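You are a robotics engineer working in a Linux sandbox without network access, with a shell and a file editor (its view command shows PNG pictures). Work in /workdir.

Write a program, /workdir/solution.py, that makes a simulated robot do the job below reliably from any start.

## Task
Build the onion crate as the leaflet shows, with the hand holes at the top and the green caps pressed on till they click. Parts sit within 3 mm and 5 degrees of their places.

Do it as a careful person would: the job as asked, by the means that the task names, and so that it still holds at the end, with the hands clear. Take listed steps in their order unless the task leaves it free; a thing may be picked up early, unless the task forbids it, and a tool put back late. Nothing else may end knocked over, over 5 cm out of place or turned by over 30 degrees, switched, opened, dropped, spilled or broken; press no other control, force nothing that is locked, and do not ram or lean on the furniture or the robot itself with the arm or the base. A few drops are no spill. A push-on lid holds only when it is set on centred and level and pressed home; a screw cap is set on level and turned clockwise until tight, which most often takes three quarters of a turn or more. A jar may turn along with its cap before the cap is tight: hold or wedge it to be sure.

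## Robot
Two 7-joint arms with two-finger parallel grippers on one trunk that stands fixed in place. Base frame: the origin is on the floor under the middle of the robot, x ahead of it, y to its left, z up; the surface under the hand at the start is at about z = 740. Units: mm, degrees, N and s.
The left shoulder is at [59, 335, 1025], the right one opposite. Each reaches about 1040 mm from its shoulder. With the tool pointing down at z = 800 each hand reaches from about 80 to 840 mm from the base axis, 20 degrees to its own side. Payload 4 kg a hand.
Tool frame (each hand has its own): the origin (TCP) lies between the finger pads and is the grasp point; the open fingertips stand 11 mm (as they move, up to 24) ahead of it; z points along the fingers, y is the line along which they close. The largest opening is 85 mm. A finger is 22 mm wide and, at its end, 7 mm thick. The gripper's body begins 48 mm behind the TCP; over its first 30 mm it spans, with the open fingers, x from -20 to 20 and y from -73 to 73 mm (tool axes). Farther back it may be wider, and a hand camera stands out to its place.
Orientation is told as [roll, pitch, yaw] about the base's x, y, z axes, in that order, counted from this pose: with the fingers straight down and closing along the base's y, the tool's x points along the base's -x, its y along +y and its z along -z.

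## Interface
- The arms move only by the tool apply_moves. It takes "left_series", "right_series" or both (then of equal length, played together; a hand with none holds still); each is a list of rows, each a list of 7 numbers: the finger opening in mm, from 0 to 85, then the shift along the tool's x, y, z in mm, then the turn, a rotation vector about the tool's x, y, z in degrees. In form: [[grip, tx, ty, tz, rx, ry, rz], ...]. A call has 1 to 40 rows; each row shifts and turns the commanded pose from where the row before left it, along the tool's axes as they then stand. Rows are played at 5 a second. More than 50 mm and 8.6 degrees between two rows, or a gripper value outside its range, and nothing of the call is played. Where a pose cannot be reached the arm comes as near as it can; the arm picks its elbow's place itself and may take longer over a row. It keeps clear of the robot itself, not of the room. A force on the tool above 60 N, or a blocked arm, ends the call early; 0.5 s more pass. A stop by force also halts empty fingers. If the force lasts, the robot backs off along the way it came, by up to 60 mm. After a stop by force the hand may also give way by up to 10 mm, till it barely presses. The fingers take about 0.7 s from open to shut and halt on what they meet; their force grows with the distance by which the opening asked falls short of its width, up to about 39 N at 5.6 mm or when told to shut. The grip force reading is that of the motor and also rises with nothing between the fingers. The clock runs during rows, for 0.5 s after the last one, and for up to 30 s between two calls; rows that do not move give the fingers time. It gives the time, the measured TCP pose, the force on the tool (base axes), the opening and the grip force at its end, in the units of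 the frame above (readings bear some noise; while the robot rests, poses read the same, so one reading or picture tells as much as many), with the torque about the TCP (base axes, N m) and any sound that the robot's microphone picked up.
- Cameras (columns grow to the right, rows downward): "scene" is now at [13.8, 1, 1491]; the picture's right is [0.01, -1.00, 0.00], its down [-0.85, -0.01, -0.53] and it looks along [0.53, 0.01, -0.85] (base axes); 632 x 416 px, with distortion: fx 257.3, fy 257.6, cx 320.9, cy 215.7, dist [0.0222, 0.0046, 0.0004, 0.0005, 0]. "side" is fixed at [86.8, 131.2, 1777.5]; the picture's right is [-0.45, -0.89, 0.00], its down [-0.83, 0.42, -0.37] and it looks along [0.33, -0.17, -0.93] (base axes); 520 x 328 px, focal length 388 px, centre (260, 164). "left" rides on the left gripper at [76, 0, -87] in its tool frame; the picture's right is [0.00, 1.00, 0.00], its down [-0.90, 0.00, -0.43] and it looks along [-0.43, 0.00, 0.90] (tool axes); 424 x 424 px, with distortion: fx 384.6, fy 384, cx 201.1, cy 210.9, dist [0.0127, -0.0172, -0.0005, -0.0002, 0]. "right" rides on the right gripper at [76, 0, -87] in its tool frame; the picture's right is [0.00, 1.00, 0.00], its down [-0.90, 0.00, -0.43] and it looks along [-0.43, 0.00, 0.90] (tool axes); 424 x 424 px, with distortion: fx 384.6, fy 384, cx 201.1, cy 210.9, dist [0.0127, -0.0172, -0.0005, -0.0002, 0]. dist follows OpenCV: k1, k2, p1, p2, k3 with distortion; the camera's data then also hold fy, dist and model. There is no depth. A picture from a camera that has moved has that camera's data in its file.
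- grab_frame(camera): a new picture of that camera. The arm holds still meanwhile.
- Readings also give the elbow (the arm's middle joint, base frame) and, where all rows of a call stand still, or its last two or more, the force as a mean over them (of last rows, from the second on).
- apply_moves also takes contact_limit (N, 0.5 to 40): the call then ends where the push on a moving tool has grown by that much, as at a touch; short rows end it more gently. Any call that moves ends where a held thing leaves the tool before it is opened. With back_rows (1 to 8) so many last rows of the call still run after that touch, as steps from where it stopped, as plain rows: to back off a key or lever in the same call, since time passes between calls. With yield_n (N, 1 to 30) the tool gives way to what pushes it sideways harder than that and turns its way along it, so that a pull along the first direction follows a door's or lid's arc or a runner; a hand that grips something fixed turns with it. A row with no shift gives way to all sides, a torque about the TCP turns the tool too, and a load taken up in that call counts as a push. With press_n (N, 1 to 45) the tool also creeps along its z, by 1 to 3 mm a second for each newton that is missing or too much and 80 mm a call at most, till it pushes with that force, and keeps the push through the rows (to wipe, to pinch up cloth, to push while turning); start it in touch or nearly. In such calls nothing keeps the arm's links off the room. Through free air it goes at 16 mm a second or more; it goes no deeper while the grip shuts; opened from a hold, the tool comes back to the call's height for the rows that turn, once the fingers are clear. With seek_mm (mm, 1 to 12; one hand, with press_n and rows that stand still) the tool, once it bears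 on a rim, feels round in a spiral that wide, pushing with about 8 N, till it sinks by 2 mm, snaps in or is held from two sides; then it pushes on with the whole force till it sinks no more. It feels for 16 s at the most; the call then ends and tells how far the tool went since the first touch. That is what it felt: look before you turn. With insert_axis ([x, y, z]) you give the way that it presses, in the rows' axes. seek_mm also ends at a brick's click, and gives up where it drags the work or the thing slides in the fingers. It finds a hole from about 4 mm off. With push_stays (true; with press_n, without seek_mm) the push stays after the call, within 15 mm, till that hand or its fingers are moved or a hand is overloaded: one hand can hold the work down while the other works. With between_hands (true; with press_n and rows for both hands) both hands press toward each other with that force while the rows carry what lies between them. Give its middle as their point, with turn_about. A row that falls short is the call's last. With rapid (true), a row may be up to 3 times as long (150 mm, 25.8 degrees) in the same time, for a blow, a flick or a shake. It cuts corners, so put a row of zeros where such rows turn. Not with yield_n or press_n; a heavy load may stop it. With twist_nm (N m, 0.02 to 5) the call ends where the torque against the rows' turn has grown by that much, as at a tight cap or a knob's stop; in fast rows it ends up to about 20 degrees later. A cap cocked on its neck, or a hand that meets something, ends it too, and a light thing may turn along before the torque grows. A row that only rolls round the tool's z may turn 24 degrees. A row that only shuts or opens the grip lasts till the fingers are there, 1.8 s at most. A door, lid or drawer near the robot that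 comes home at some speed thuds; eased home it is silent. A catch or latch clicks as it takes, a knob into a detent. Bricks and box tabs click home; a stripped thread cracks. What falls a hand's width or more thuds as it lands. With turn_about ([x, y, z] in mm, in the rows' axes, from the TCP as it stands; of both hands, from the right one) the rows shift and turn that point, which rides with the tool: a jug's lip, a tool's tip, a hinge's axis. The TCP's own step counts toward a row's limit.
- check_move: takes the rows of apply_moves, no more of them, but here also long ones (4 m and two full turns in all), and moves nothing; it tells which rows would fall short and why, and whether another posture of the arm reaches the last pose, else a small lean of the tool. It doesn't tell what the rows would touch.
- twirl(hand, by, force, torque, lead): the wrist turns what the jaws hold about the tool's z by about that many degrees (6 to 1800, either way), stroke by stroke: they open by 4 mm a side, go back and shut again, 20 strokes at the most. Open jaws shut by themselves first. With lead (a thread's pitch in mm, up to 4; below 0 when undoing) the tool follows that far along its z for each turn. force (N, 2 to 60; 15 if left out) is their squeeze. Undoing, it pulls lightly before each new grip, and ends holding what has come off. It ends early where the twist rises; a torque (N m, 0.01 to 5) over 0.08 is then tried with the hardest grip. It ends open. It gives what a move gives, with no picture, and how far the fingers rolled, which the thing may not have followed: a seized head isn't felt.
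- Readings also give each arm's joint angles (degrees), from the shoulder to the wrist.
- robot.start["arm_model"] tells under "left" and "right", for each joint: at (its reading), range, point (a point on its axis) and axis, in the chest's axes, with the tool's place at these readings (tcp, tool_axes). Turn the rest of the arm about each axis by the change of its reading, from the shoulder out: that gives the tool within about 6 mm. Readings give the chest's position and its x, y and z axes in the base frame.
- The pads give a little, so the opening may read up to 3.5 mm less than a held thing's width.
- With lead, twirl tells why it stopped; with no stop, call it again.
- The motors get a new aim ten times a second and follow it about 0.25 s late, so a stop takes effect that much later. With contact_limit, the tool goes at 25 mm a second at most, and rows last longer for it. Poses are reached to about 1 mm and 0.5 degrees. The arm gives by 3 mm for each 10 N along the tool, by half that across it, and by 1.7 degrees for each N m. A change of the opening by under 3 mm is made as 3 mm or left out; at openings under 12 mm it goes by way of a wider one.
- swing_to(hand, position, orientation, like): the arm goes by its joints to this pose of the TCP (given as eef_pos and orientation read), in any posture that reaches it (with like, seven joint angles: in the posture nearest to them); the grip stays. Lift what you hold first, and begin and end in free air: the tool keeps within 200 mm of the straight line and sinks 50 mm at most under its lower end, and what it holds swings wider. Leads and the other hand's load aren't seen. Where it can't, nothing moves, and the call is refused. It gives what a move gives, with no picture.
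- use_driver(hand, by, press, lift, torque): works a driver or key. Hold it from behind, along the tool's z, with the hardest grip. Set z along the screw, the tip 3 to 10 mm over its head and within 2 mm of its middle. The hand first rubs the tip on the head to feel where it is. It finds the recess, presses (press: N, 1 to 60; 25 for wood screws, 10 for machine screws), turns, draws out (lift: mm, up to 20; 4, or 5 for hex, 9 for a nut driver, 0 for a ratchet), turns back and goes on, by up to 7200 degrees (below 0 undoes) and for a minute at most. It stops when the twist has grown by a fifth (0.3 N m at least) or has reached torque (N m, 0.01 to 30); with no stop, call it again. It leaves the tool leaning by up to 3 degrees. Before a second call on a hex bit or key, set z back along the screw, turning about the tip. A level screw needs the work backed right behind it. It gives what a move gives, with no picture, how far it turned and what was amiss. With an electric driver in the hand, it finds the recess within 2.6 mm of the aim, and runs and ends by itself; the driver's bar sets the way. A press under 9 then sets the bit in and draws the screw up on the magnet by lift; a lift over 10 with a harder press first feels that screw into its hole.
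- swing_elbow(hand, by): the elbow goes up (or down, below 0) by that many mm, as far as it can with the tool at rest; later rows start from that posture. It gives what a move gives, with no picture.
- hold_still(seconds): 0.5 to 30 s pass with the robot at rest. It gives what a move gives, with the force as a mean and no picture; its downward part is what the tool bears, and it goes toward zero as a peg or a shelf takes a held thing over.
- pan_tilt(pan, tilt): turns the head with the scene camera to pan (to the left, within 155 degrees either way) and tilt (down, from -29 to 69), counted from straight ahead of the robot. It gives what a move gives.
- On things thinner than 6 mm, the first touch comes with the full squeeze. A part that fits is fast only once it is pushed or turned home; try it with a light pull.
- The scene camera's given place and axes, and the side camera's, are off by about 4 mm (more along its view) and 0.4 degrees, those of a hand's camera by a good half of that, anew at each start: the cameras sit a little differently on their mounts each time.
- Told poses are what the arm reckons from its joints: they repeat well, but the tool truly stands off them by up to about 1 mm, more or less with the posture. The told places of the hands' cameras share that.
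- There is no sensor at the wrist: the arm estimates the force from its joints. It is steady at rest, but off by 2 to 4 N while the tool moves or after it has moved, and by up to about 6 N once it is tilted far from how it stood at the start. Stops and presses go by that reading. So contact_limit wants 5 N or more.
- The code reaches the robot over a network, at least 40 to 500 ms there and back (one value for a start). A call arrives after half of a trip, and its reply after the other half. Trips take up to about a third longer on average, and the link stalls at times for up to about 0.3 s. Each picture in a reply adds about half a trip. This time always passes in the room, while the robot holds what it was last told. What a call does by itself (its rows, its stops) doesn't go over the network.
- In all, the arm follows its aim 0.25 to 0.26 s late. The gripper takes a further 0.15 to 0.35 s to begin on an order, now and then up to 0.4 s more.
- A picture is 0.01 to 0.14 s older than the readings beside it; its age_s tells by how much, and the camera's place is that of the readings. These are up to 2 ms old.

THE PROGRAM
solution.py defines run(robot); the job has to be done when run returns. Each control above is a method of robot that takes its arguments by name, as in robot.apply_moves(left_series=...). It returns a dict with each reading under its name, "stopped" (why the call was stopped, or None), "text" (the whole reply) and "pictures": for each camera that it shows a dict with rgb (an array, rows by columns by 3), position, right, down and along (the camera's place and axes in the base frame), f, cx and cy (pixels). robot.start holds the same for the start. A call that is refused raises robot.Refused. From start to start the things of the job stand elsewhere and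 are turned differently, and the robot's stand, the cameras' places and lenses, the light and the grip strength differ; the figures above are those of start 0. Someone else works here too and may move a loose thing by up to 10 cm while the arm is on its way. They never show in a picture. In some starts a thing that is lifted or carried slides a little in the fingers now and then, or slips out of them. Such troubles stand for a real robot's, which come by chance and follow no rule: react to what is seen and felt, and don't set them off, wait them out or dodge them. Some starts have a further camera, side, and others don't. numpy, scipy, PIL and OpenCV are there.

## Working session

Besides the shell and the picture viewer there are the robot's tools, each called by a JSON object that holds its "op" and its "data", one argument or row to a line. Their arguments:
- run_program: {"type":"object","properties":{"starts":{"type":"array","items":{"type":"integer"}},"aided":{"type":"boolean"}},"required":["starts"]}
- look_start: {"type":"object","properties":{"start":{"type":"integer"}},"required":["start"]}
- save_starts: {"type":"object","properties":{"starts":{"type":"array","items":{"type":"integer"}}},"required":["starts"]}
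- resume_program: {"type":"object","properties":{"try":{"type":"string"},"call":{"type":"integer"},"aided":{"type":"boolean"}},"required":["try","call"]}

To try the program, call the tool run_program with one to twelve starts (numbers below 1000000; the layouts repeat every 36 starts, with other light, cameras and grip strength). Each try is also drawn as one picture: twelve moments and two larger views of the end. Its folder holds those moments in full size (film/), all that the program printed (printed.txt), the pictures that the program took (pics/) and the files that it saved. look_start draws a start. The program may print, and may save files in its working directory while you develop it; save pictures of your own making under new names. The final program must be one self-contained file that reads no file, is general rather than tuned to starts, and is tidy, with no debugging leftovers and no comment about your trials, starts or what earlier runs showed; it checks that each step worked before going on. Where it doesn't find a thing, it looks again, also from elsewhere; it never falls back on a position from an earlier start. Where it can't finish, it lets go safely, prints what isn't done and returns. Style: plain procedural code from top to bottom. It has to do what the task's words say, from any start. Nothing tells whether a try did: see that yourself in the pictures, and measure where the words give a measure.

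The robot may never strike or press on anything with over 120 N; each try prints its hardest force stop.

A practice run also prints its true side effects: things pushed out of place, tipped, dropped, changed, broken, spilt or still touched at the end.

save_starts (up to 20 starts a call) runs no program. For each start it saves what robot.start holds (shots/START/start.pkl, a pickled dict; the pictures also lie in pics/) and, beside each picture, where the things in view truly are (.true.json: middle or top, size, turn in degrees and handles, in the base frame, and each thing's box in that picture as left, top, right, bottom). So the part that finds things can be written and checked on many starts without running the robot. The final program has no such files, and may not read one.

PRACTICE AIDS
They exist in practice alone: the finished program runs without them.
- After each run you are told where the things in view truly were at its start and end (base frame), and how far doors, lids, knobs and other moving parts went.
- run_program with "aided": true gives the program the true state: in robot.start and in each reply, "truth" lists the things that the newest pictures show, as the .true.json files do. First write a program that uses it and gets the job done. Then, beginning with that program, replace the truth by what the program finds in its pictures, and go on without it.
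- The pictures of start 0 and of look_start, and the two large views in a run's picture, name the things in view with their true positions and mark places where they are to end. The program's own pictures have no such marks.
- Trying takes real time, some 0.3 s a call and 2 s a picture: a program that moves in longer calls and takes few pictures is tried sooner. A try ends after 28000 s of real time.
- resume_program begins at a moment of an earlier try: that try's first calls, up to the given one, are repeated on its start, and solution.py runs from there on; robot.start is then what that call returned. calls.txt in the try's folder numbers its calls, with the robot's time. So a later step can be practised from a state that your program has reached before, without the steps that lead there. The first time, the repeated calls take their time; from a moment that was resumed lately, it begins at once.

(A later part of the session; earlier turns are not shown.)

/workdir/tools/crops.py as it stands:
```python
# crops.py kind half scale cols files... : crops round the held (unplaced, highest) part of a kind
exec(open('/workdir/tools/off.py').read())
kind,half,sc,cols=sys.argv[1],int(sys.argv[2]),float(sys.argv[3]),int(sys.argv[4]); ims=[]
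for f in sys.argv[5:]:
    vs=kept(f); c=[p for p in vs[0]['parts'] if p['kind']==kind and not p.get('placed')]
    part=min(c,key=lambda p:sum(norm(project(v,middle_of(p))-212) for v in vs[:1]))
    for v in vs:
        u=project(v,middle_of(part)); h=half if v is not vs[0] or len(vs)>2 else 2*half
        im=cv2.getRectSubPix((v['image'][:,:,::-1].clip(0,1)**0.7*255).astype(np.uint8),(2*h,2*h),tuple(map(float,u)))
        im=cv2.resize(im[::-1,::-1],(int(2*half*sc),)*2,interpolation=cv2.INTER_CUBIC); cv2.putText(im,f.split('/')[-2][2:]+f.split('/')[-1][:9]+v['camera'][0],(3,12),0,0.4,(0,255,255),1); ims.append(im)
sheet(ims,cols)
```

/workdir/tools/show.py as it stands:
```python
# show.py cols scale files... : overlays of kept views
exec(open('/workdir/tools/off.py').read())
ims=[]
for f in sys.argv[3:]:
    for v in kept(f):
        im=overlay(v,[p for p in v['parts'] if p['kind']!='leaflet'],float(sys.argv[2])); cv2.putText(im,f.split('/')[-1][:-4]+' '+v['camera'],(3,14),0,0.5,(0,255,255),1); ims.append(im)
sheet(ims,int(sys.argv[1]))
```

{"op": "run_program", "data": {
  "starts": [37,47,49,56,58,60,64,69]
}}

```text
start 37: the program ran to its end; ended at 1000 s after 603 calls; force stops 0; side effects: none; picture: runs/021_start37/film.png
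truly, at the start (base frame, mm): bottom board middle [479.0, 42.0, 749.0], turned -85.0 degrees; slat middle [311.0, 335.0, 765.0], turned -85.0 degrees; slat middle [349.0, 338.0, 765.0], turned -85.0 degrees; slat middle [387.0, 341.0, 765.0], turned -85.0 degrees; slat middle [425.0, 344.0, 765.0], turned -85.0 degrees; slat middle [463.0, 347.0, 765.0], turned -85.0 degrees; slat middle [501.0, 350.0, 765.0], turned -85.0 degrees; top rail middle [533.0, 352.0, 761.0], turned -85.0 degrees; top rail middle [581.0, 356.0, 761.0], turned -85.0 degrees; corner post middle [419.0, -167.0, 820.0], turned -93.0 degrees; corner post middle [416.0, -231.0, 820.0], turned -93.0 degrees; corner post middle [413.0, -295.0, 820.0], turned -93.0 degrees; corner post middle [410.0, -359.0, 820.0], turned -93.0 degrees; end board middle [495.0, -267.0, 799.0], turned -93.0 degrees; end board middle [560.0, -270.0, 799.0], turned -93.0 degrees; ball cap middle [495.0, -137.0, 759.0], turned -29.0 degrees
truly, at the end (base frame, mm): bottom board middle [479.0, 42.0, 749.0], turned -85.0 degrees; slat middle [415.0, 37.0, 843.0], turned -85.0 degrees; slat middle [544.0, 48.0, 809.0], turned 95.0 degrees; slat middle [415.0, 37.0, 809.0], turned -85.0 degrees; slat middle [544.0, 48.0, 775.0], turned 95.0 degrees; slat middle [415.0, 36.0, 775.0], turned 95.0 degrees; slat middle [544.0, 47.0, 843.0], turned -85.0 degrees; top rail middle [544.0, 47.0, 866.0], turned -85.0 degrees; top rail middle [415.0, 37.0, 866.0], turned -85.0 degrees; corner post middle [535.0, 152.0, 812.0], turned -175.0 degrees; corner post middle [405.0, 141.0, 812.0], turned -85.0 degrees; corner post middle [553.0, -57.0, 812.0], turned 95.0 degrees; corner post middle [424.0, -68.0, 812.0], turned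 6.0 degrees; end board middle [471.0, 147.0, 809.0], turned -175.0 degrees; end board middle [489.0, -63.0, 809.0], turned 5.0 degrees; ball cap middle [535.0, 152.0, 883.0], turned -174.0 degrees
The crate is built.

start 47: the program ran to its end; ended at 1063 s after 631 calls; force stops 0; side effects: none; picture: runs/021_start47/film.png
truly, at the start (base frame, mm): bottom board middle [635.0, 130.0, 749.0], turned -90.0 degrees; slat middle [463.0, 418.0, 765.0], turned -89.0 degrees; slat middle [501.0, 419.0, 765.0], turned -89.0 degrees; slat middle [539.0, 420.0, 765.0], turned -89.0 degrees; slat middle [577.0, 420.0, 765.0], turned -89.0 degrees; slat middle [615.0, 421.0, 765.0], turned -89.0 degrees; slat middle [653.0, 422.0, 765.0], turned -89.0 degrees; top rail middle [685.0, 423.0, 761.0], turned -89.0 degrees; top rail middle [733.0, 424.0, 761.0], turned -89.0 degrees; corner post middle [561.0, -57.0, 820.0], turned -89.0 degrees; corner post middle [562.0, -121.0, 820.0], turned -89.0 degrees; corner post middle [563.0, -185.0, 820.0], turned -89.0 degrees; corner post middle [564.0, -249.0, 820.0], turned -89.0 degrees; end board middle [643.0, -152.0, 799.0], turned -89.0 degrees; end board middle [708.0, -151.0, 799.0], turned -89.0 degrees; ball cap middle [458.0, -81.0, 759.0], turned -160.0 degrees
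truly, at the end (base frame, mm): bottom board middle [524.0, 126.0, 749.0], turned -94.0 degrees; slat middle [459.0, 131.0, 843.0], turned 86.0 degrees; slat middle [589.0, 121.0, 775.0], turned 86.0 degrees; slat middle [589.0, 120.0, 809.0], turned 86.0 degrees; slat middle [459.0, 131.0, 809.0], turned 86.0 degrees; slat middle [459.0, 131.0, 775.0], turned -94.0 degrees; slat middle [589.0, 120.0, 843.0], turned 86.0 degrees; top rail middle [459.0, 130.0, 866.0], turned 86.0 degrees; top rail middle [588.0, 120.0, 866.0], turned 86.0 degrees; corner post middle [596.0, 225.0, 812.0], turned 175.0 degrees; corner post middle [581.0, 16.0, 812.0], turned 85.0 degrees; corner post middle [451.0, 26.0, 812.0], turned -4.0 degrees; corner post middle [466.0, 235.0, 812.0], turned -93.0 degrees; end board middle [516.0, 21.0, 809.0], turned 176.0 degrees; end board middle [531.0, 230.0, 809.0], turned 176.0 degrees; ball cap middle [596.0, 225.0, 883.0], turned 128.0 degrees
The crate is built.

start 49: the program ran to its end; ended at 1263 s after 653 calls; force stops 0; side effects: none; picture: runs/021_start49/film.png
truly, at the start (base frame, mm): bottom board middle [648.0, 81.0, 749.0], turned -75.0 degrees; slat middle [464.0, 411.0, 765.0], turned -94.0 degrees; slat middle [501.0, 408.0, 765.0], turned -94.0 degrees; slat middle [539.0, 405.0, 765.0], turned -94.0 degrees; slat middle [577.0, 403.0, 765.0], turned -94.0 degrees; slat middle [615.0, 400.0, 765.0], turned -94.0 degrees; slat middle [653.0, 397.0, 765.0], turned -94.0 degrees; top rail middle [685.0, 394.0, 761.0], turned -94.0 degrees; top rail middle [733.0, 390.0, 761.0], turned -94.0 degrees; corner post middle [549.0, -124.0, 820.0], turned -88.0 degrees; corner post middle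 [551.0, -188.0, 820.0], turned -88.0 degrees; corner post middle [553.0, -252.0, 820.0], turned -88.0 degrees; corner post middle [555.0, -316.0, 820.0], turned -88.0 degrees; end board middle [632.0, -218.0, 799.0], turned -88.0 degrees; end board middle [697.0, -216.0, 799.0], turned -88.0 degrees; ball cap middle [466.0, -57.0, 751.0], turned 61.0 degrees
truly, at the end (base frame, mm): bottom board middle [569.0, 69.0, 749.0], turned -80.0 degrees; slat middle [506.0, 57.0, 843.0], turned 100.0 degrees; slat middle [634.0, 81.0, 809.0], turned 100.0 degrees; slat middle [506.0, 57.0, 809.0], turned -80.0 degrees; slat middle [634.0, 80.0, 775.0], turned 100.0 degrees; slat middle [506.0, 57.0, 775.0], turned 100.0 degrees; slat middle [634.0, 80.0, 843.0], turned 100.0 degrees; top rail middle [505.0, 57.0, 866.0], turned -80.0 degrees; top rail middle [634.0, 81.0, 866.0], turned 100.0 degrees; corner post middle [524.0, -46.0, 812.0], turned 10.0 degrees; corner post middle [615.0, 184.0, 812.0], turned -169.0 degrees; corner post middle [487.0, 161.0, 812.0], turned -78.0 degrees; corner post middle [652.0, -23.0, 812.0], turned 100.0 degrees; end board middle [589.0, -34.0, 809.0], turned 10.0 degrees; end board middle [550.0, 172.0, 809.0], turned -170.0 degrees; ball cap middle [615.0, 184.0, 883.0], turned 132.0 degrees
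Setback: the slat slipped from the fingers
The crate is built.

start 56: the program ran to its end; ended at 1202 s after 737 calls; force stops 0; side effects: none; picture: runs/021_start56/film.png
truly, at the start (base frame, mm): bottom board middle [591.0, -6.0, 749.0], turned -89.0 degrees; slat middle [413.0, 277.0, 765.0], turned -81.0 degrees; slat middle [450.0, 282.0, 765.0], turned -81.0 degrees; slat middle [488.0, 288.0, 765.0], turned -81.0 degrees; slat middle [525.0, 294.0, 765.0], turned -81.0 degrees; slat middle [563.0, 299.0, 765.0], turned -81.0 degrees; slat middle [601.0, 305.0, 765.0], turned -81.0 degrees; top rail middle [632.0, 310.0, 761.0], turned -81.0 degrees; top rail middle [680.0, 317.0, 761.0], turned -81.0 degrees; corner post middle [522.0, -220.0, 820.0], turned -95.0 degrees; corner post middle [516.0, -284.0, 820.0], turned -95.0 degrees; corner post middle [510.0, -348.0, 820.0], turned -95.0 degrees; corner post middle [505.0, -412.0, 820.0], turned -95.0 degrees; end board middle [593.0, -323.0, 799.0], turned -95.0 degrees; end board middle [658.0, -329.0, 799.0], turned -95.0 degrees; ball cap middle [474.0, -266.0, 759.0], turned 173.0 degrees
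truly, at the end (base frame, mm): bottom board middle [561.0, -3.0, 749.0], turned -94.0 degrees; slat middle [497.0, 2.0, 843.0], turned 86.0 degrees; slat middle [627.0, -8.0, 809.0], turned 86.0 degrees; slat middle [497.0, 2.0, 809.0], turned -94.0 degrees; slat middle [626.0, -8.0, 775.0], turned 86.0 degrees; slat middle [497.0, 2.0, 775.0], turned 86.0 degrees; slat middle [627.0, -8.0, 843.0], turned 86.0 degrees; top rail middle [497.0, 2.0, 866.0], turned 85.0 degrees; top rail middle [627.0, -8.0, 866.0], turned 86.0 degrees; corner post middle [619.0, -113.0, 812.0], turned 86.0 degrees; corner post middle [505.0, 106.0, 812.0], turned -94.0 degrees; corner post middle [489.0, -103.0, 812.0], turned -5.0 degrees; corner post middle [634.0, 97.0, 812.0], turned 176.0 degrees; end board middle [570.0, 101.0, 809.0], turned 176.0 degrees; end board middle [554.0, -108.0, 809.0], turned -4.0 degrees; ball cap middle [634.0, 97.0, 883.0], turned -22.0 degrees
Setback: the cap is not where it was
The crate is built.

start 58: the program ran to its end; ended at 1058 s after 695 calls; force stops 0; side effects: none; picture: runs/021_start58/film.png
truly, at the start (base frame, mm): bottom board middle [589.0, -4.0, 749.0], turned -85.0 degrees; slat middle [411.0, 287.0, 765.0], turned -85.0 degrees; slat middle [449.0, 290.0, 765.0], turned -85.0 degrees; slat middle [487.0, 293.0, 765.0], turned -85.0 degrees; slat middle [525.0, 296.0, 765.0], turned -85.0 degrees; slat middle [563.0, 299.0, 765.0], turned -85.0 degrees; slat middle [601.0, 302.0, 765.0], turned -85.0 degrees; top rail middle [633.0, 305.0, 761.0], turned -85.0 degrees; top rail middle [680.0, 309.0, 761.0], turned -85.0 degrees; corner post middle [510.0, -214.0, 820.0], turned -90.0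 degrees; corner post middle [510.0, -278.0, 820.0], turned -90.0 degrees; corner post middle [510.0, -342.0, 820.0], turned -90.0 degrees; corner post middle [510.0, -406.0, 820.0], turned -90.0 degrees; end board middle [590.0, -310.0, 799.0], turned -90.0 degrees; end board middle [655.0, -310.0, 799.0], turned -90.0 degrees; ball cap middle [401.0, -237.0, 759.0], turned -123.0 degrees
truly, at the end (base frame, mm): bottom board middle [569.0, 12.0, 749.0], turned -89.0 degrees; slat middle [634.0, 14.0, 809.0], turned 91.0 degrees; slat middle [504.0, 11.0, 843.0], turned -89.0 degrees; slat middle [504.0, 11.0, 809.0], turned -89.0 degrees; slat middle [634.0, 14.0, 775.0], turned 91.0 degrees; slat middle [504.0, 11.0, 775.0], turned -89.0 degrees; slat middle [634.0, 14.0, 843.0], turned 91.0 degrees; top rail middle [634.0, 13.0, 866.0], turned 91.0 degrees; top rail middle [504.0, 11.0, 866.0], turned -89.0 degrees; corner post middle [636.0, -92.0, 812.0], turned 91.0 degrees; corner post middle [502.0, 116.0, 812.0], turned -89.0 degrees; corner post middle [506.0, -94.0, 812.0], turned 1.0 degrees; corner post middle [632.0, 118.0, 812.0], turned -179.0 degrees; end board middle [572.0, -93.0, 809.0], turned 1.0 degrees; end board middle [567.0, 117.0, 809.0], turned -179.0 degrees; ball cap middle [502.0, 116.0, 883.0], turned -172.0 degrees
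The crate is built.

start 60: the program ran to its end; ended at 1042 s after 635 calls; force stops 0; side effects: none; picture: runs/021_start60/film.png
truly, at the start (base frame, mm): bottom board middle [590.0, 84.0, 749.0], turned -91.0 degrees; slat middle [410.0, 370.0, 765.0], turned -90.0 degrees; slat middle [448.0, 370.0, 765.0], turned -90.0 degrees; slat middle [486.0, 370.0, 765.0], turned -90.0 degrees; slat middle [524.0, 370.0, 765.0], turned -90.0 degrees; slat middle [562.0, 370.0, 765.0], turned -90.0 degrees; slat middle [600.0, 370.0, 765.0], turned -90.0 degrees; top rail middle [632.0, 370.0, 761.0], turned -90.0 degrees; top rail middle [680.0, 370.0, 761.0], turned -90.0 degrees; corner post middle [513.0, -112.0, 820.0], turned -93.0 degrees; corner post middle [510.0, -176.0, 820.0], turned -93.0 degrees; corner post middle [506.0, -240.0, 820.0], turned -93.0 degrees; corner post middle [503.0, -304.0, 820.0], turned -93.0 degrees; end board middle [588.0, -212.0, 799.0], turned -93.0 degrees; end board middle [653.0, -216.0, 799.0], turned -93.0 degrees; ball cap middle [424.0, -73.0, 759.0], turned -57.0 degrees
truly, at the end (base frame, mm): bottom board middle [558.0, 69.0, 749.0], turned -95.0 degrees; slat middle [494.0, 75.0, 843.0], turned 85.0 degrees; slat middle [623.0, 64.0, 809.0], turned 85.0 degrees; slat middle [494.0, 75.0, 809.0], turned 85.0 degrees; slat middle [623.0, 64.0, 775.0], turned 85.0 degrees; slat middle [494.0, 75.0, 775.0], turned 85.0 degrees; slat middle [623.0, 64.0, 843.0], turned 85.0 degrees; top rail middle [494.0, 75.0, 866.0], turned 85.0 degrees; top rail middle [624.0, 63.0, 866.0], turned 85.0 degrees; corner post middle [484.0, -30.0, 812.0], turned -6.0 degrees; corner post middle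 [502.0, 180.0, 812.0], turned -94.0 degrees; corner post middle [632.0, 169.0, 812.0], turned 175.0 degrees; corner post middle [614.0, -41.0, 812.0], turned 85.0 degrees; end board middle [568.0, 174.0, 809.0], turned 175.0 degrees; end board middle [550.0, -35.0, 809.0], turned -4.0 degrees; ball cap middle [632.0, 169.0, 883.0], turned 33.0 degrees
The crate is built.

start 64: the program ran to its end; ended at 1106 s after 623 calls; force stops 0; side effects: none; picture: runs/021_start64/film.png
truly, at the start (base frame, mm): bottom board middle [624.0, 35.0, 749.0], turned -87.0 degrees; slat middle [460.0, 320.0, 765.0], turned -90.0 degrees; slat middle [498.0, 320.0, 765.0], turned -90.0 degrees; slat middle [536.0, 320.0, 765.0], turned -90.0 degrees; slat middle [574.0, 320.0, 765.0], turned -90.0 degrees; slat middle [612.0, 320.0, 765.0], turned -90.0 degrees; slat middle [650.0, 320.0, 765.0], turned -90.0 degrees; top rail middle [682.0, 320.0, 761.0], turned -90.0 degrees; top rail middle [730.0, 320.0, 761.0], turned -90.0 degrees; corner post middle [545.0, -169.0, 820.0], turned -87.0 degrees; corner post middle [549.0, -233.0, 820.0], turned -87.0 degrees; corner post middle [552.0, -297.0, 820.0], turned -87.0 degrees; corner post middle [556.0, -361.0, 820.0], turned -87.0 degrees; end board middle [630.0, -261.0, 799.0], turned -87.0 degrees; end board middle [695.0, -257.0, 799.0], turned -87.0 degrees; ball cap middle [433.0, -134.0, 759.0], turned -55.0 degrees
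truly, at the end (base frame, mm): bottom board middle [573.0, 31.0, 749.0], turned -90.0 degrees; slat middle [639.0, 29.0, 775.0], turned 90.0 degrees; slat middle [508.0, 31.0, 809.0], turned -90.0 degrees; slat middle [509.0, 31.0, 843.0], turned -90.0 degrees; slat middle [639.0, 29.0, 809.0], turned 89.0 degrees; slat middle [509.0, 32.0, 775.0], turned -90.0 degrees; slat middle [639.0, 30.0, 843.0], turned 89.0 degrees; top rail middle [616.0, 322.0, 761.0], turned -102.0 degrees; top rail middle [509.0, 31.0, 866.0], turned -90.0 degrees; corner post middle [508.0, -74.0, 812.0], turned 0.0 degrees; corner post middle [509.0, 136.0, 812.0], turned -90.0 degrees; corner post middle [638.0, -75.0, 812.0], turned 90.0 degrees; corner post middle [639.0, 135.0, 812.0], turned 180.0 degrees; end board middle [573.0, -74.0, 809.0], turned -1.0 degrees; end board middle [575.0, 136.0, 809.0], turned 180.0 degrees; ball cap middle [433.0, -134.0, 759.0], turned -55.0 degrees
Setback: the rail slipped from the fingers
Setback: no rail could be taken as it lay
Setback: no rail could be taken as it lay
Setback: no rail could be taken as it lay
Setback: no rail could be taken as it lay
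Setback: no rail could be taken as it lay
Setback: no rail could be taken as it lay
Setback: no rail could be taken as it lay
Setback: no rail could be taken as it lay
Not done: 1 x rail, 4 x cap

start 69: the program ran to its end; ended at 2733 s after 2078 calls; force stops 0; side effects: none; picture: runs/021_start69/film.png
truly, at the start (base frame, mm): bottom board middle [573.0, 85.0, 749.0], turned -91.0 degrees; slat middle [360.0, 392.0, 765.0], turned -91.0 degrees; slat middle [398.0, 392.0, 765.0], turned -91.0 degrees; slat middle [436.0, 392.0, 765.0], turned -91.0 degrees; slat middle [474.0, 391.0, 765.0], turned -91.0 degrees; slat middle [512.0, 391.0, 765.0], turned -91.0 degrees; slat middle [550.0, 391.0, 765.0], turned -91.0 degrees; top rail middle [582.0, 390.0, 761.0], turned -91.0 degrees; top rail middle [630.0, 390.0, 761.0], turned -91.0 degrees; corner post middle [460.0, -114.0, 820.0], turned -90.0 degrees; corner post middle [460.0, -178.0, 820.0], turned -90.0 degrees; corner post middle [460.0, -242.0, 820.0], turned -90.0 degrees; corner post middle [460.0, -306.0, 820.0], turned -90.0 degrees; end board middle [540.0, -210.0, 799.0], turned -90.0 degrees; end board middle [605.0, -210.0, 799.0], turned -90.0 degrees; ball cap middle [382.0, -86.0, 759.0], turned -130.0 degrees
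truly, at the end (base frame, mm): bottom board middle [541.0, 62.0, 749.0], turned -94.0 degrees; slat middle [476.0, 67.0, 843.0], turned 86.0 degrees; slat middle [606.0, 57.0, 809.0], turned 86.0 degrees; slat middle [476.0, 67.0, 809.0], turned 86.0 degrees; slat middle [606.0, 57.0, 775.0], turned 86.0 degrees; slat middle [476.0, 66.0, 775.0], turned 86.0 degrees; slat middle [605.0, 57.0, 843.0], turned 86.0 degrees; top rail middle [476.0, 67.0, 866.0], turned 86.0 degrees; top rail middle [605.0, 57.0, 866.0], turned 86.0 degrees; corner post middle [468.0, -38.0, 812.0], turned -5.0 degrees; corner post middle [598.0, -48.0, 812.0], turned 86.0 degrees; corner post middle [483.0, 171.0, 812.0], turned -95.0 degrees; corner post middle [613.0, 162.0, 812.0], turned 175.0 degrees; end board middle [533.0, -43.0, 809.0], turned -4.0 degrees; end board middle [549.0, 167.0, 809.0], turned 176.0 degrees; ball cap middle [613.0, 162.0, 883.0], turned -83.0 degrees
Setback: it found no way there; nothing moved
Setback: the cap would not go in
Setback: the cap would not go in
Setback: the cap would not go in
Setback: the cap would not go in
Setback: the cap would not go in
Setback: the cap would not go in
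Setback: the cap would not go in
Setback: the crate was not found
The crate is built.
```

```bash
cd /workdir; grep -E "INJECTED|SETBACK|FOUND|PASS|SLIDE|pressing|STOP|stray|check|stock" runs/021_start64/log.txt | cut -c1-230 | head -50
```

```text
 252.7    check left 2 row 2 (row 2: joint 7 at its end (1 is at the shoulder); short by 34.0 mm and 6.0 degrees; another posture of 
 307.5    check left 3 row 1, 2, 3 (row 1: joint 7 at its end (1 is at the shoulder); short by 32.0 mm and 10.0 degrees; another post
 307.5    check left 4 row 1, 2, 3, 4 (row 1: joint 7 at its end (1 is at the shoulder); short by 23.0 mm and 9.0 degrees; another po
 307.5    check left 3 row 1, 2, 3 (row 1: joint 7 at its end (1 is at the shoulder); short by 29.0 mm and 9.0 degrees; another postu
 307.5    check left 2 row 2 (row 2: joint 7 at its end (1 is at the shoulder); short by 37.0 mm and 7.0 degrees; another posture of 
 358.1    check right 12 row 4, 5, 6, 7, 8, 9, 10, 11 (row 4: joint 6 at its end (1 is at the shoulder); short by 48.0 mm and 31.0 degr
 756.7    STOP stopped in row 5 (left hand): the held thing left the tool; the commanded pose is now the measured one
 756.7 SETBACK the rail slipped from the fingers
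 791.2 stock 0.87 [('r', np.float64(0.92), 985)]
 791.2    stray rail 927.16 0.97 962 [615.74 322.1  761.04] [ 0.21  0.98 -0.  ] [ 0.79 -0.17 -0.59]
 791.2    stray rail 926.73 0.97 963 [615.74 322.11 761.04] [-0.21 -0.98  0.  ] [-0.79  0.17  0.59]
 791.2    stray rail 926.55 0.97 963 [615.74 322.1  761.04] [-0.21 -0.98  0.  ] [ 0.79 -0.17 -0.59]
 791.2 FOUND rail [615.74 322.1  761.04] on board [-290.18   43.66    0.08   -7.9   -76.59  151.14] None
 843.0 SETBACK no rail could be taken as it lay
 874.4 stock 0.91 []
 874.4    stray rail 941.16 0.97 988 [615.83 322.29 761.02] [ 0.21  0.98 -0.  ] [-0.79  0.17  0.59]
 874.4    stray rail 940.22 0.97 988 [615.83 322.29 761.02] [-0.21 -0.98  0.  ] [-0.79  0.17  0.59]
 874.4    stray rail 940.19 0.97 988 [615.83 322.29 761.02] [ 0.21  0.98 -0.  ] [-0.79  0.17  0.59]
 874.4 FOUND rail [615.83 322.29 761.02] on board [-290.46   44.21    0.05   -7.92  -76.36  151.08] None
 874.4 SETBACK no rail could be taken as it lay
 910.4 stock 0.93 []
 910.4    stray rail 951.6 0.97 990 [615.86 321.97 761.22] [-0.21 -0.98 -0.  ] [ 0.79 -0.17 -0.59]
 910.4    stray rail 951.39 0.97 993 [616.12 321.9  760.92] [ 0.21  0.98 -0.  ] [ 0.79 -0.17 -0.59]
 910.4    stray rail 950.75 0.97 990 [615.86 321.97 761.22] [0.21 0.98 0.  ] [ 0.79 -0.17 -0.59]
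 910.4 FOUND rail [615.86 321.97 761.22] on board [-290.13   44.08    0.26   53.48   -5.51  -10.91] None
 910.4 SETBACK no rail could be taken as it lay
 945.7 stock 0.93 []
 945.7    stray rail 950.53 0.97 996 [616.08 322.02 760.89] [ 0.21  0.98 -0.  ] [ 0.79 -0.17 -0.59]
 945.7    stray rail 948.92 0.97 992 [615.79 322.11 761.09] [-0.21 -0.98 -0.  ] [ 0.79 -0.17 -0.59]
 945.7    stray rail 947.84 0.97 992 [615.79 322.11 761.09] [ 0.21  0.98 -0.  ] [-0.79  0.17  0.59]
 945.7 FOUND rail [616.08 322.02 760.89] on board [-290.13   44.45   -0.09   -7.93  -76.17  151.16] None
 945.7 SETBACK no rail could be taken as it lay
 982.0 stock 0.93 []
 982.0    stray rail 952.72 0.97 988 [616.18 321.99 761.07] [ 0.21  0.98 -0.  ] [ 0.79 -0.17 -0.59]
 982.0    stray rail 950.66 0.98 988 [615.84 322.06 761.23] [ 0.21  0.98 -0.  ] [ 0.79 -0.17 -0.59]
 982.0    stray rail 949.18 0.98 988 [615.84 322.06 761.22] [ 0.21  0.98 -0.  ] [ 0.79 -0.17 -0.59]
 982.0 FOUND rail [616.18 321.99 761.07] on board [-290.17   44.57    0.09   -8.02  -76.2   151.17] None
 982.0 SETBACK no rail could be taken as it lay
1020.3 stock 0.92 []
1020.3    stray rail 953.56 0.97 989 [616.06 321.87 760.6 ] [0.21 0.98 0.  ] [ 0.79 -0.17 -0.59]
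1020.3    stray rail 951.43 0.98 986 [615.77 321.95 760.8 ] [0.21 0.98 0.  ] [-0.79  0.17  0.59]
1020.3    stray rail 950.92 0.98 986 [615.77 321.95 760.8 ] [0.21 0.98 0.  ] [-0.79  0.17  0.59]
1020.3 FOUND rail [616.06 321.87 760.6 ] on board [-289.93   44.32   -0.38   -7.78  -76.24  151.13] None
1020.3 SETBACK no rail could be taken as it lay
1056.7 stock 0.92 []
1056.7    stray rail 950.43 0.97 983 [615.99 321.91 761.1 ] [ 0.21  0.98 -0.  ] [ 0.79 -0.17 -0.59]
1056.7    stray rail 945.0 0.97 986 [615.72 321.98 761.32] [ 0.21  0.98 -0.  ] [ 0.79 -0.17 -0.59]
1056.7    stray rail 944.67 0.97 982 [615.72 322.   761.31] [-0.21 -0.98  0.  ] [ 0.79 -0.17 -0.59]
1056.7 FOUND rail [615.99 321.91 761.1 ] on board [-290.1    44.22    0.12   -7.98  -76.2   151.27] None
1056.7 SETBACK no rail could be taken as it lay
```

```bash
cd /workdir; grep -n -E "SETBACK|CHECKPOINT" runs/021_start69/log.txt | cut -c1-150
```

```text
19:  59.0 CHECKPOINT call 30 post 4 cpu 7.88
38: 109.4 CHECKPOINT call 60 post 3 cpu 10.76
63: 188.2 CHECKPOINT call 107 post 2 cpu 14.21
81: 239.3 CHECKPOINT call 134 post 1 cpu 16.45
100: 279.8 CHECKPOINT call 163 end board 2 cpu 19.23
119: 320.7 CHECKPOINT call 192 end board 1 cpu 22.04
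140: 366.4 CHECKPOINT call 224 slat 2 cpu 24.83
163: 412.7 CHECKPOINT call 256 slat 1 cpu 30.88
187: 464.7 CHECKPOINT call 289 slat 2 cpu 37.73
210: 509.9 CHECKPOINT call 321 slat 1 cpu 42.01
236: 559.7 CHECKPOINT call 357 slat 2 cpu 48.97
256: 602.1 CHECKPOINT call 385 slat 1 cpu 54.08
282: 652.6 CHECKPOINT call 421 rail 2 cpu 61.08
304: 701.0 CHECKPOINT call 457 rail 1 cpu 66.22
319: 739.6 CHECKPOINT call 482 cap 4 cpu 69.17
333: 761.3 SETBACK it found no way there; nothing moved
478:1009.0 SETBACK the cap would not go in
647:1248.8 SETBACK the cap would not go in
803:1477.7 SETBACK the cap would not go in
958:1690.1 SETBACK the cap would not go in
1126:1918.5 SETBACK the cap would not go in
1288:2133.8 SETBACK the cap would not go in
1327:2264.0 CHECKPOINT call 1730 cap 3 cpu 292.13
1502:2499.0 SETBACK the cap would not go in
1510:2539.0 SETBACK the crate was not found
1536:2610.5 CHECKPOINT call 2002 cap 2 cpu 358.85
1558:2666.1 CHECKPOINT call 2039 cap 1 cpu 364.7
```

```bash
cd /workdir; sed -n 319,420p runs/021_start69/log.txt | sed 's/(array.*//' | cut -c1-200
```

```text
 739.6 CHECKPOINT call 482 cap 4 cpu 69.17
 749.5    view right 315 1 82
 753.6    view right 225 1 21
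 753.6    check right 3 row 2, 3 (row 2: joint 5, 7 at its end (1 is at the shoulder); short by 34.0 mm and 23.0 degrees; another post
 753.6    check right 3 row 2, 3 (row 2: joint 5, 7 at its end (1 is at the shoulder); short by 16.0 mm and 9.0 degrees; another postu
 753.6    check right 4 row 2, 3, 4 (row 2: joint 5, 7 at its end (1 is at the shoulder); short by 32.0 mm and 23.0 degrees; another p
 753.6    check right 3 row 2, 3 (row 2: joint 5, 7 at its end (1 is at the shoulder); short by 34.0 mm and 22.0 degrees; another post
 757.0    view right 135 13 15
 757.0    check right 5 row 1, 2, 3, 4, 5 (row 1: joint 5, 7 at its end (1 is at the shoulder); short by 24.0 mm and 26.0 degrees; ano
 757.0    check right 4 row 1, 2, 3, 4 (row 1: joint 5, 7 at its end (1 is at the shoulder); short by 23.0 mm and 26.0 degrees; anothe
 757.0    check right 5 row 1, 2, 3, 4, 5 (row 1: joint 5, 7 at its end (1 is at the shoulder); short by 26.0 mm and 28.0 degrees; ano
 757.0    check right 4 row 1, 2, 3, 4 (row 1: joint 5, 7 at its end (1 is at the shoulder); short by 31.0 mm and 26.0 degrees; anothe
 757.0    check right 3 row 1, 2, 3 (row 1: joint 5, 7 at its end (1 is at the shoulder); short by 32.0 mm and 26.0 degrees; another p
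 757.0    check right 5 row 1, 2, 3, 4, 5 (row 1: joint 5, 7 at its end (1 is at the shoulder); short by 13.0 mm and 27.0 degrees; ano
 761.3 SETBACK it found no way there; nothing moved
 776.2    home right [-27.8, 10.7, 2.2, 88.2, -0.6, 81.1, 119.9]
 779.7 board [-0.06  0.78 -0.   -0.   -0.    0.03] 0.8 0.0 [541.04  61.12 758.    -0.    -0.   -94.13]
 786.9    view right 315 2 82
 791.1    view right 225 1 21
 795.2    view right 135 2 -37
 799.4    view right 45 1 -114
 799.4    green [ 15.  -15.   -7.5] 3.18
 799.4    hole 0.3 [-0.5   0.87 -0.04]
 799.4 cap [ 493.16 -361.06  752.14] tilt 84.6 [ 0.46 -0.88  0.09] 0.71
 799.4 turn right 4.07 (2.3, 6) leans [  0. -40.] [ 0.  32.6] to [ 460.78 -277.14  766.75] [0.   0.21 0.98]
 807.3 take cap [ 0.22 -0.11  2.26 -0.   -0.   -0.  ] found 0.75 42 lag [ 0.59 -0.39  0.11] None
 813.0 gripped True 23.1 [1.8, -1.0, 1.8]
 813.0    in fingers [-0.44  0.08 -0.77  0.06  0.1   0.09] 0.57
 822.7   push 10 6 stopped [ 1.3 -0.3 -4.6] [1.4, -0.4, 0.5]
 830.6    view right 315 4 88
 834.8    view right 225 4 23
 839.0    view right 135 4 -34
 843.0    view right 45 4 -108
 843.0    green [ 2.5  0.  -1.5] 3.24
 843.0    hole 0.1 [-0.95 -0.06  0.3 ]
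 843.0 cap [ 462.73 -274.13  776.89] tilt 0.0 [-0. -0.  1.] 0.65
 843.0 WAY right cap 0.15 room (3.5, 0) grasp [ 0.    0.   27.22] [ 0. -0.] rolls 28 -112
 856.2 take cap [ 0.14 -0.15 -0.    0.    0.   -0.  ] found 0.54 31 lag [-0.1   0.64  0.4 ] None
 862.1 gripped True 25.2 [0.1, -0.7, -1.0]
 862.1    in fingers [-0.15  0.23 -0.57 -0.07 -0.1   0.18] 0.3
 868.3   crate [0.62 0.38 0.05] 0.82 1 337 [-0.    0.8  -0.06]
 868.3   held [ 0.04  0.29  1.57  0.   -0.   -0.  ] f 0.57 56 None
 868.3   off [ 0.68 -1.21 34.56  0.    0.01  0.35] 1.39
 872.1   crate [ 0.16  0.18 -0.02] 0.8 3 331 [ 0.2   1.14 -0.1 ]
 872.1   held [-0.03 -0.   -0.06  0.    0.    0.  ] f 0.65 49 None
 872.1   off [ 0.13 -0.02  0.18  0.03  0.03 -0.1 ] 0.14
 875.0   push 17.81 7 stopped [ 0.3 -0.1 -4.6] [-0.5, 0.2, -0.2]
 875.0 down short 10.88
 875.0   crate [-0.3   0.19  0.03] 0.81 3 329 [ 0.01  1.21 -0.01]
 875.0   held [-0.04  0.    0.07 -0.    0.    0.  ] f 0.55 47 None
 875.0 then 0.2 11.06 [-0.11  0.17 11.06  0.01  0.   -0.13]
 876.9   crate [ 0.3  -0.22  0.02] 0.81 3 332 [ 0.25  1.19 -0.12]
 876.9   held [ 0.02  0.02 -0.05  0.    0.   -0.  ] f 0.55 49 None
 876.9   off [ 0.67  1.14  2.02  0.03  0.06 -0.12] 1.32
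 880.0   crate [-0.02 -0.08 -0.02] 0.8 3 332 [ 0.22  1.06 -0.08]
 880.0   held [ 0.01 -0.    0.    0.   -0.    0.  ] f 0.62 49 None
 880.0   off [ 0.02  0.56  0.92  0.02  0.03 -0.13] 0.56
 882.9   push 18.55 7 stopped [ 0.1  0.2 -5.1] [1.6, 0.6, 0.0]
 882.9 down short 11.12
 882.9   crate [-0.04  0.18  0.03] 0.81 3 329 [ 0.4   1.18 -0.02]
 882.9   held [-0.02 -0.02  0.06 -0.    0.    0.  ] f 0.6 48 None
 882.9 then 1.12 11.18 [-0.77 -0.81 11.18  0.02  0.02 -0.15]
 884.8   crate [ 0.05 -0.11 -0.  ] 0.81 3 332 [ 0.33  1.09 -0.03]
 884.8   held [ 0.03  0.06 -0.05  0.   -0.   -0.  ] f 0.61 47 None
 884.8   off [-1.67 -2.2   1.72  0.04  0.06 -0.13] 2.76
 888.1   crate [-0.16 -0.11 -0.01] 0.81 3 331 [ 0.21  1.   -0.01]
 888.1   held [-0.03 -0.04  0.09 -0.    0.    0.  ] f 0.69 49 None
 888.1   off [ 0.17  0.11  0.02  0.01  0.02 -0.13] 0.21
 891.0   push 17.65 7 stopped [-0.1  0.2 -4.2] [0.3, 0.1, -0.4]
 891.0 down short 11.12
 891.0   crate [-0.09  0.02  0.04] 0.82 3 330 [-0.05  1.08 -0.05]
 891.0   held [ 0.03 -0.01 -0.09  0.    0.   -0.  ] f 0.63 49 None
 891.0 then 1.61 11.1 [ 0.89  1.33 11.1   0.04  0.03 -0.17]
 901.4 board [-0.63 -0.39 -0.   -0.    0.   -0.12] 0.83 0.0 [541.25  61.22 758.    -0.    -0.   -94.15]
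 911.1   crate [0.57 0.73 0.  ] 0.83 1 0 [-0.02  1.66  0.13]
 911.1   held [ 0.01 -0.09 -0.35 -0.   -0.   -0.  ] f 0.49 64 None
 911.1   off [-0.97  1.11 33.23 -0.12  0.03  0.  ] 1.49
 914.8   crate [-0.5   0.17 -0.07] 0.86 1 0 [-0.41  1.86  0.13]
 914.8   held [-0.01  0.22  0.96  0.   -0.    0.  ] f 0.54 61 None
 914.8   off [ 0.13 -0.23  1.22 -0.13  0.04  0.13] 0.27
 917.8   push 18.85 7 stopped [ 1.   0.6 -4.8] [-0.1, -1.2, -1.1]
 917.8 down short 11.72
 917.8   crate [0.34 0.13 0.08] 0.85 1 0 [0.01 2.04 0.08]
 917.8   held [-0.07 -0.1  -0.3  -0.    0.    0.  ] f 0.55 61 None
 917.8 then 1.36 11.53 [ 1.35  0.17 11.53 -0.2  -0.38  0.03]
 919.1   crate [-0.35 -0.05 -0.03] 0.87 1 0 [-0.41  2.02  0.12]
 919.1   held [ 0.08 -0.09 -0.76 -0.   -0.   -0.  ] f 0.57 62 None
 919.1   off [0.78 0.71 1.3  0.04 0.09 0.06] 1.06
 921.6   crate [ 0.3  -0.16  0.04] 0.87 1 0 [-0.1   1.85  0.13]
 921.6   held [-0.08  0.11  0.39 -0.    0.    0.  ] f 0.67 58 None
 921.6   off [0.45 0.78 0.9  0.02 0.08 0.03] 0.9
 924.1   crate [0.02 0.11 0.04] 0.84 1 0 [-0.06  1.98  0.13]
 924.1   held [-0.02  0.02  0.27  0.    0.   -0.  ] f 0.53 59 None
 924.1   off [ 0.1  -0.14  0.76  0.03  0.07  0.02] 0.18
 926.5   push 18.4 7 stopped [ 0.1  0.5 -4.6] [0.1, -1.2, 1.0]
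 926.5 down short 11.46
 926.5   crate [ 0.01 -0.03 -0.04] 0.84 1 0 [-0.11  1.94  0.19]
 926.5   held [ 0.06  0.04 -0.52 -0.   -0.    0.  ] f 0.52 59 None
 926.5 then 1.17 10.78 [-0.04 -1.17 10.78 -0.02 -0.24  0.06]
 927.8   crate [-0.26 -0.27 -0.01] 0.83 1 0 [-0.41  1.69  0.21]
 927.8   held [-0.04 -0.    0.93  0.    0.   -0.  ] f 0.6 59 None
 927.8   off [-0.81 -2.57  3.41 -0.02 -0.26  0.11] 2.71
```

```bash
cd /workdir; python3 tools/show.py 4 1.0 $(ls runs/021_start64/k*lost*.pkl | sed -n 2p)
```

```text
(no output)
```

View /workdir/view/a.png

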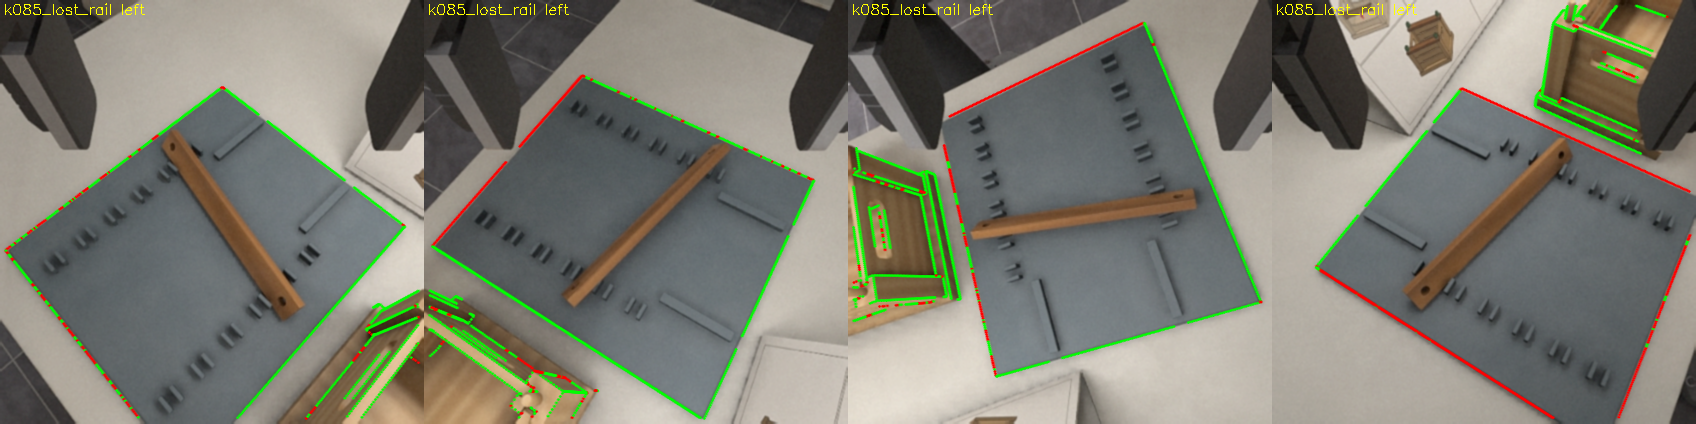

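```bash
cd /workdir; ls runs/021_start69/k*_cap.pkl | grep -E "k[0-9]+_cap.pkl" | tr '\n' ' '; grep -E " hole | cap \[|gripped|in fingers|turn " runs/021_start69/log.txt | awk '$1>790' | cut -c1-150; python3 tools/crops.py cap 24 4 8 $(ls runs/021_start69/k*_cap.pkl | grep -E "k[0-9]+_cap.pkl" | head -10)
```

```text
runs/021_start69/k083_cap.pkl runs/021_start69/k086_cap.pkl runs/021_start69/k123_cap.pkl runs/021_start69/k169_cap.pkl runs/021_start69/k214_cap.pkl runs/021_start69/k259_cap.pkl runs/021_start69/k308_cap.pkl runs/021_start69/k355_cap.pkl runs/021_start69/k358_cap.pkl runs/021_start69/k364_cap.pkl runs/021_start69/k421_cap.pkl runs/021_start69/k427_cap.pkl runs/021_start69/k432_cap.pkl  799.4    hole 0.3 [-0.5   0.87 -0.04]
 799.4 cap [ 493.16 -361.06  752.14] tilt 84.6 [ 0.46 -0.88  0.09] 0.71
 799.4 turn right 4.07 (2.3, 6) leans [  0. -40.] [ 0.  32.6] to [ 460.78 -277.14  766.75] [0.   0.21 0.98]
 807.3 take cap [ 0.22 -0.11  2.26 -0.   -0.   -0.  ] found 0.75 42 lag [ 0.59 -0.39  0.11] None
 813.0 gripped True 23.1 [1.8, -1.0, 1.8]
 813.0    in fingers [-0.44  0.08 -0.77  0.06  0.1   0.09] 0.57
 843.0    hole 0.1 [-0.95 -0.06  0.3 ]
 843.0 cap [ 462.73 -274.13  776.89] tilt 0.0 [-0. -0.  1.] 0.65
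 856.2 take cap [ 0.14 -0.15 -0.    0.    0.   -0.  ] found 0.54 31 lag [-0.1   0.64  0.4 ] None
 862.1 gripped True 25.2 [0.1, -0.7, -1.0]
 862.1    in fingers [-0.15  0.23 -0.57 -0.07 -0.1   0.18] 0.3
1057.8    hole 0.06 [-0.88  0.11  0.47]
1057.8 cap [ 464.17 -275.34  776.83] tilt 0.0 [ 0. -0.  1.] 0.64
1067.9 take cap [-0.05  1.09  0.   -0.   -0.    0.  ] found 0.98 40 lag [ 2.03 -1.92 -0.4 ] None
1073.4 gripped True 23.1 [0.5, -1.4, 0.1]
1073.4    in fingers [-0.33  0.08  1.2   0.13 -0.08 -0.03] 0.8
1300.6    hole 0.05 [-0.95 -0.06  0.3 ]
1300.6 cap [ 466.99 -276.44  777.84] tilt 0.0 [ 0. -0.  1.] 0.7
1314.7 take cap [ 0.56  0.52  0.   -0.   -0.    0.  ] found 0.62 31 lag [-2.73  2.04  0.28] None
1320.5 gripped True 24.8 [1.0, -1.9, -0.1]
1320.5    in fingers [-0.54 -0.4  -0.2   0.   -0.08 -0.13] 0.58
1524.4    hole 0.12 [-0.86  0.51  0.09]
1524.4 cap [ 466.98 -278.13  776.85] tilt 0.0 [-0. -0.  1.] 0.71
1533.8 take cap [ 0.07  0.48 -0.   -0.   -0.    0.  ] found 0.91 40 lag [1.4  0.13 0.46] None
1539.5 gripped True 23.1 [1.0, -1.4, 0.9]
1539.5    in fingers [ 0.26  0.09  0.08  0.03 -0.11 -0.05] 0.46
1743.8    hole 0.05 [-0.8   0.14  0.59]
1743.8 cap [ 467.9  -278.34  777.08] tilt 0.0 [ 0. -0.  1.] 0.7
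1758.0 take cap [ 0.39 -0.29 -0.    0.   -0.   -0.  ] found 0.71 40 lag [-0.36  0.68 -2.7 ] None
1763.7 gripped True 23.1 [0.2, -0.4, 1.0]
1763.7    in fingers [ 0.44 -0.43  0.56 -0.04  0.23  0.02] 0.47
1963.7    hole 0.06 [-0.8   0.14  0.59]
1963.7 cap [ 468.63 -278.67  776.99] tilt 0.0 [-0.  0.  1.] 0.63
1975.0 take cap [-0.83 -0.15  0.   -0.    0.    0.  ] found 0.63 39 lag [ 0.02 -0.65  0.32] None
1980.8 gripped True 25.2 [1.1, 0.4, 1.9]
1980.8    in fingers [ 0.44  0.3   0.44 -0.04 -0.17  0.26] 0.52
2180.0    hole 0.71 [0.01 0.99 0.14]
2180.0 cap [ 466.09 -288.68  777.  ] tilt 101.53 [-0.02 -0.98 -0.2 ] 0.82
2180.0 turn right 5.81 (1.3, 0) leans [  0. -50.] [-0.   39.53] to [ 462.05 -148.82  768.17] [-0.1   0.18  0.98]
2185.3 take cap [-0.   -0.    0.02 -0.   -0.    0.  ] found 0.74 42 lag [0.81 0.79 0.1 ] None
2191.1 gripped True 23.1 [0.9, 0.1, -0.8]
2191.1    in fingers [-0.02 -0.52  0.29 -0.05  0.03  0.03] 0.51
2221.8    hole 0.04 [-0.96 -0.3   0.01]
2221.8 cap [ 402.22 -283.15  758.8 ] tilt 0.0 [0. 0. 1.] 0.91
2233.8 take cap [-0.53 -0.05 -0.   -0.    0.    0.  ] found 0.95 39 lag [-0.76  0.24  0.11] None
2239.4 gripped True 23.1 [1.3, -1.3, 0.5]
2239.4    in fingers [-0.05  0.35  0.01 -0.16 -0.24  0.04] 0.64
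2283.6    hole 0.01 [-0.92  0.39  0.04]
2283.6 cap [ 380.67 -178.16  758.41] tilt 0.0 [-0.  0.  1.] 0.92
2297.5 take cap [-0.02 -0.14 -0.   -0.    0.    0.  ] found 0.87 39 lag [ 2.38 -2.46  2.87] None
2304.5 gripped True 24.1 [2.1, -0.6, 0.7]
2304.5    in fingers [-1.86  2.7  -2.17 -0.97 -0.53  0.11] 0.42
2567.5    hole 0.05 [-0.2   0.96  0.17]
2567.5 cap [ 380.33 -183.37  758.49] tilt 0.0 [-0.  0.  1.] 0.87
2579.3 take cap [-0.2   0.14 -0.    0.    0.   -0.  ] found 0.9 39 lag [-0.8   1.54 -0.13] None
2584.8 gripped True 24.1 [2.8, -0.3, 0.6]
2584.8    in fingers [ 0.22 -0.31 -0.27 -0.14 -0.06 -0.11] 0.7
2630.6    hole 0.14 [ 0.2   0.96 -0.21]
2630.6 cap [ 460.48 -147.    776.2 ] tilt 0.0 [0. 0. 1.] 0.9
2639.7 take cap [ 0.41 -0.2   0.    0.   -0.   -0.  ] found 0.89 30 lag [-0.45 -0.63  0.44] None
2645.3 gripped True 22.8 [0.2, 0.4, 0.3]
2645.3    in fingers [-0.3  -0.16  0.19 -0.11  0.04  0.39] 0.7
2685.1    hole 0.11 [-0.09  0.25  0.96]
2685.1 cap [382.93 -85.97 758.24] tilt 0.0 [-0. -0.  1.] 0.79
2696.2 take cap [-0.59  0.03  0.   -0.    0.    0.  ] found 0.71 38 lag [-0.13  0.69 -0.02] None
2701.7 gripped True 23.4 [0.1, -0.9, 2.1]
2701.7    in fingers [-0.32 -0.1  -0.29  0.23  0.31  0.09] 0.77
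```

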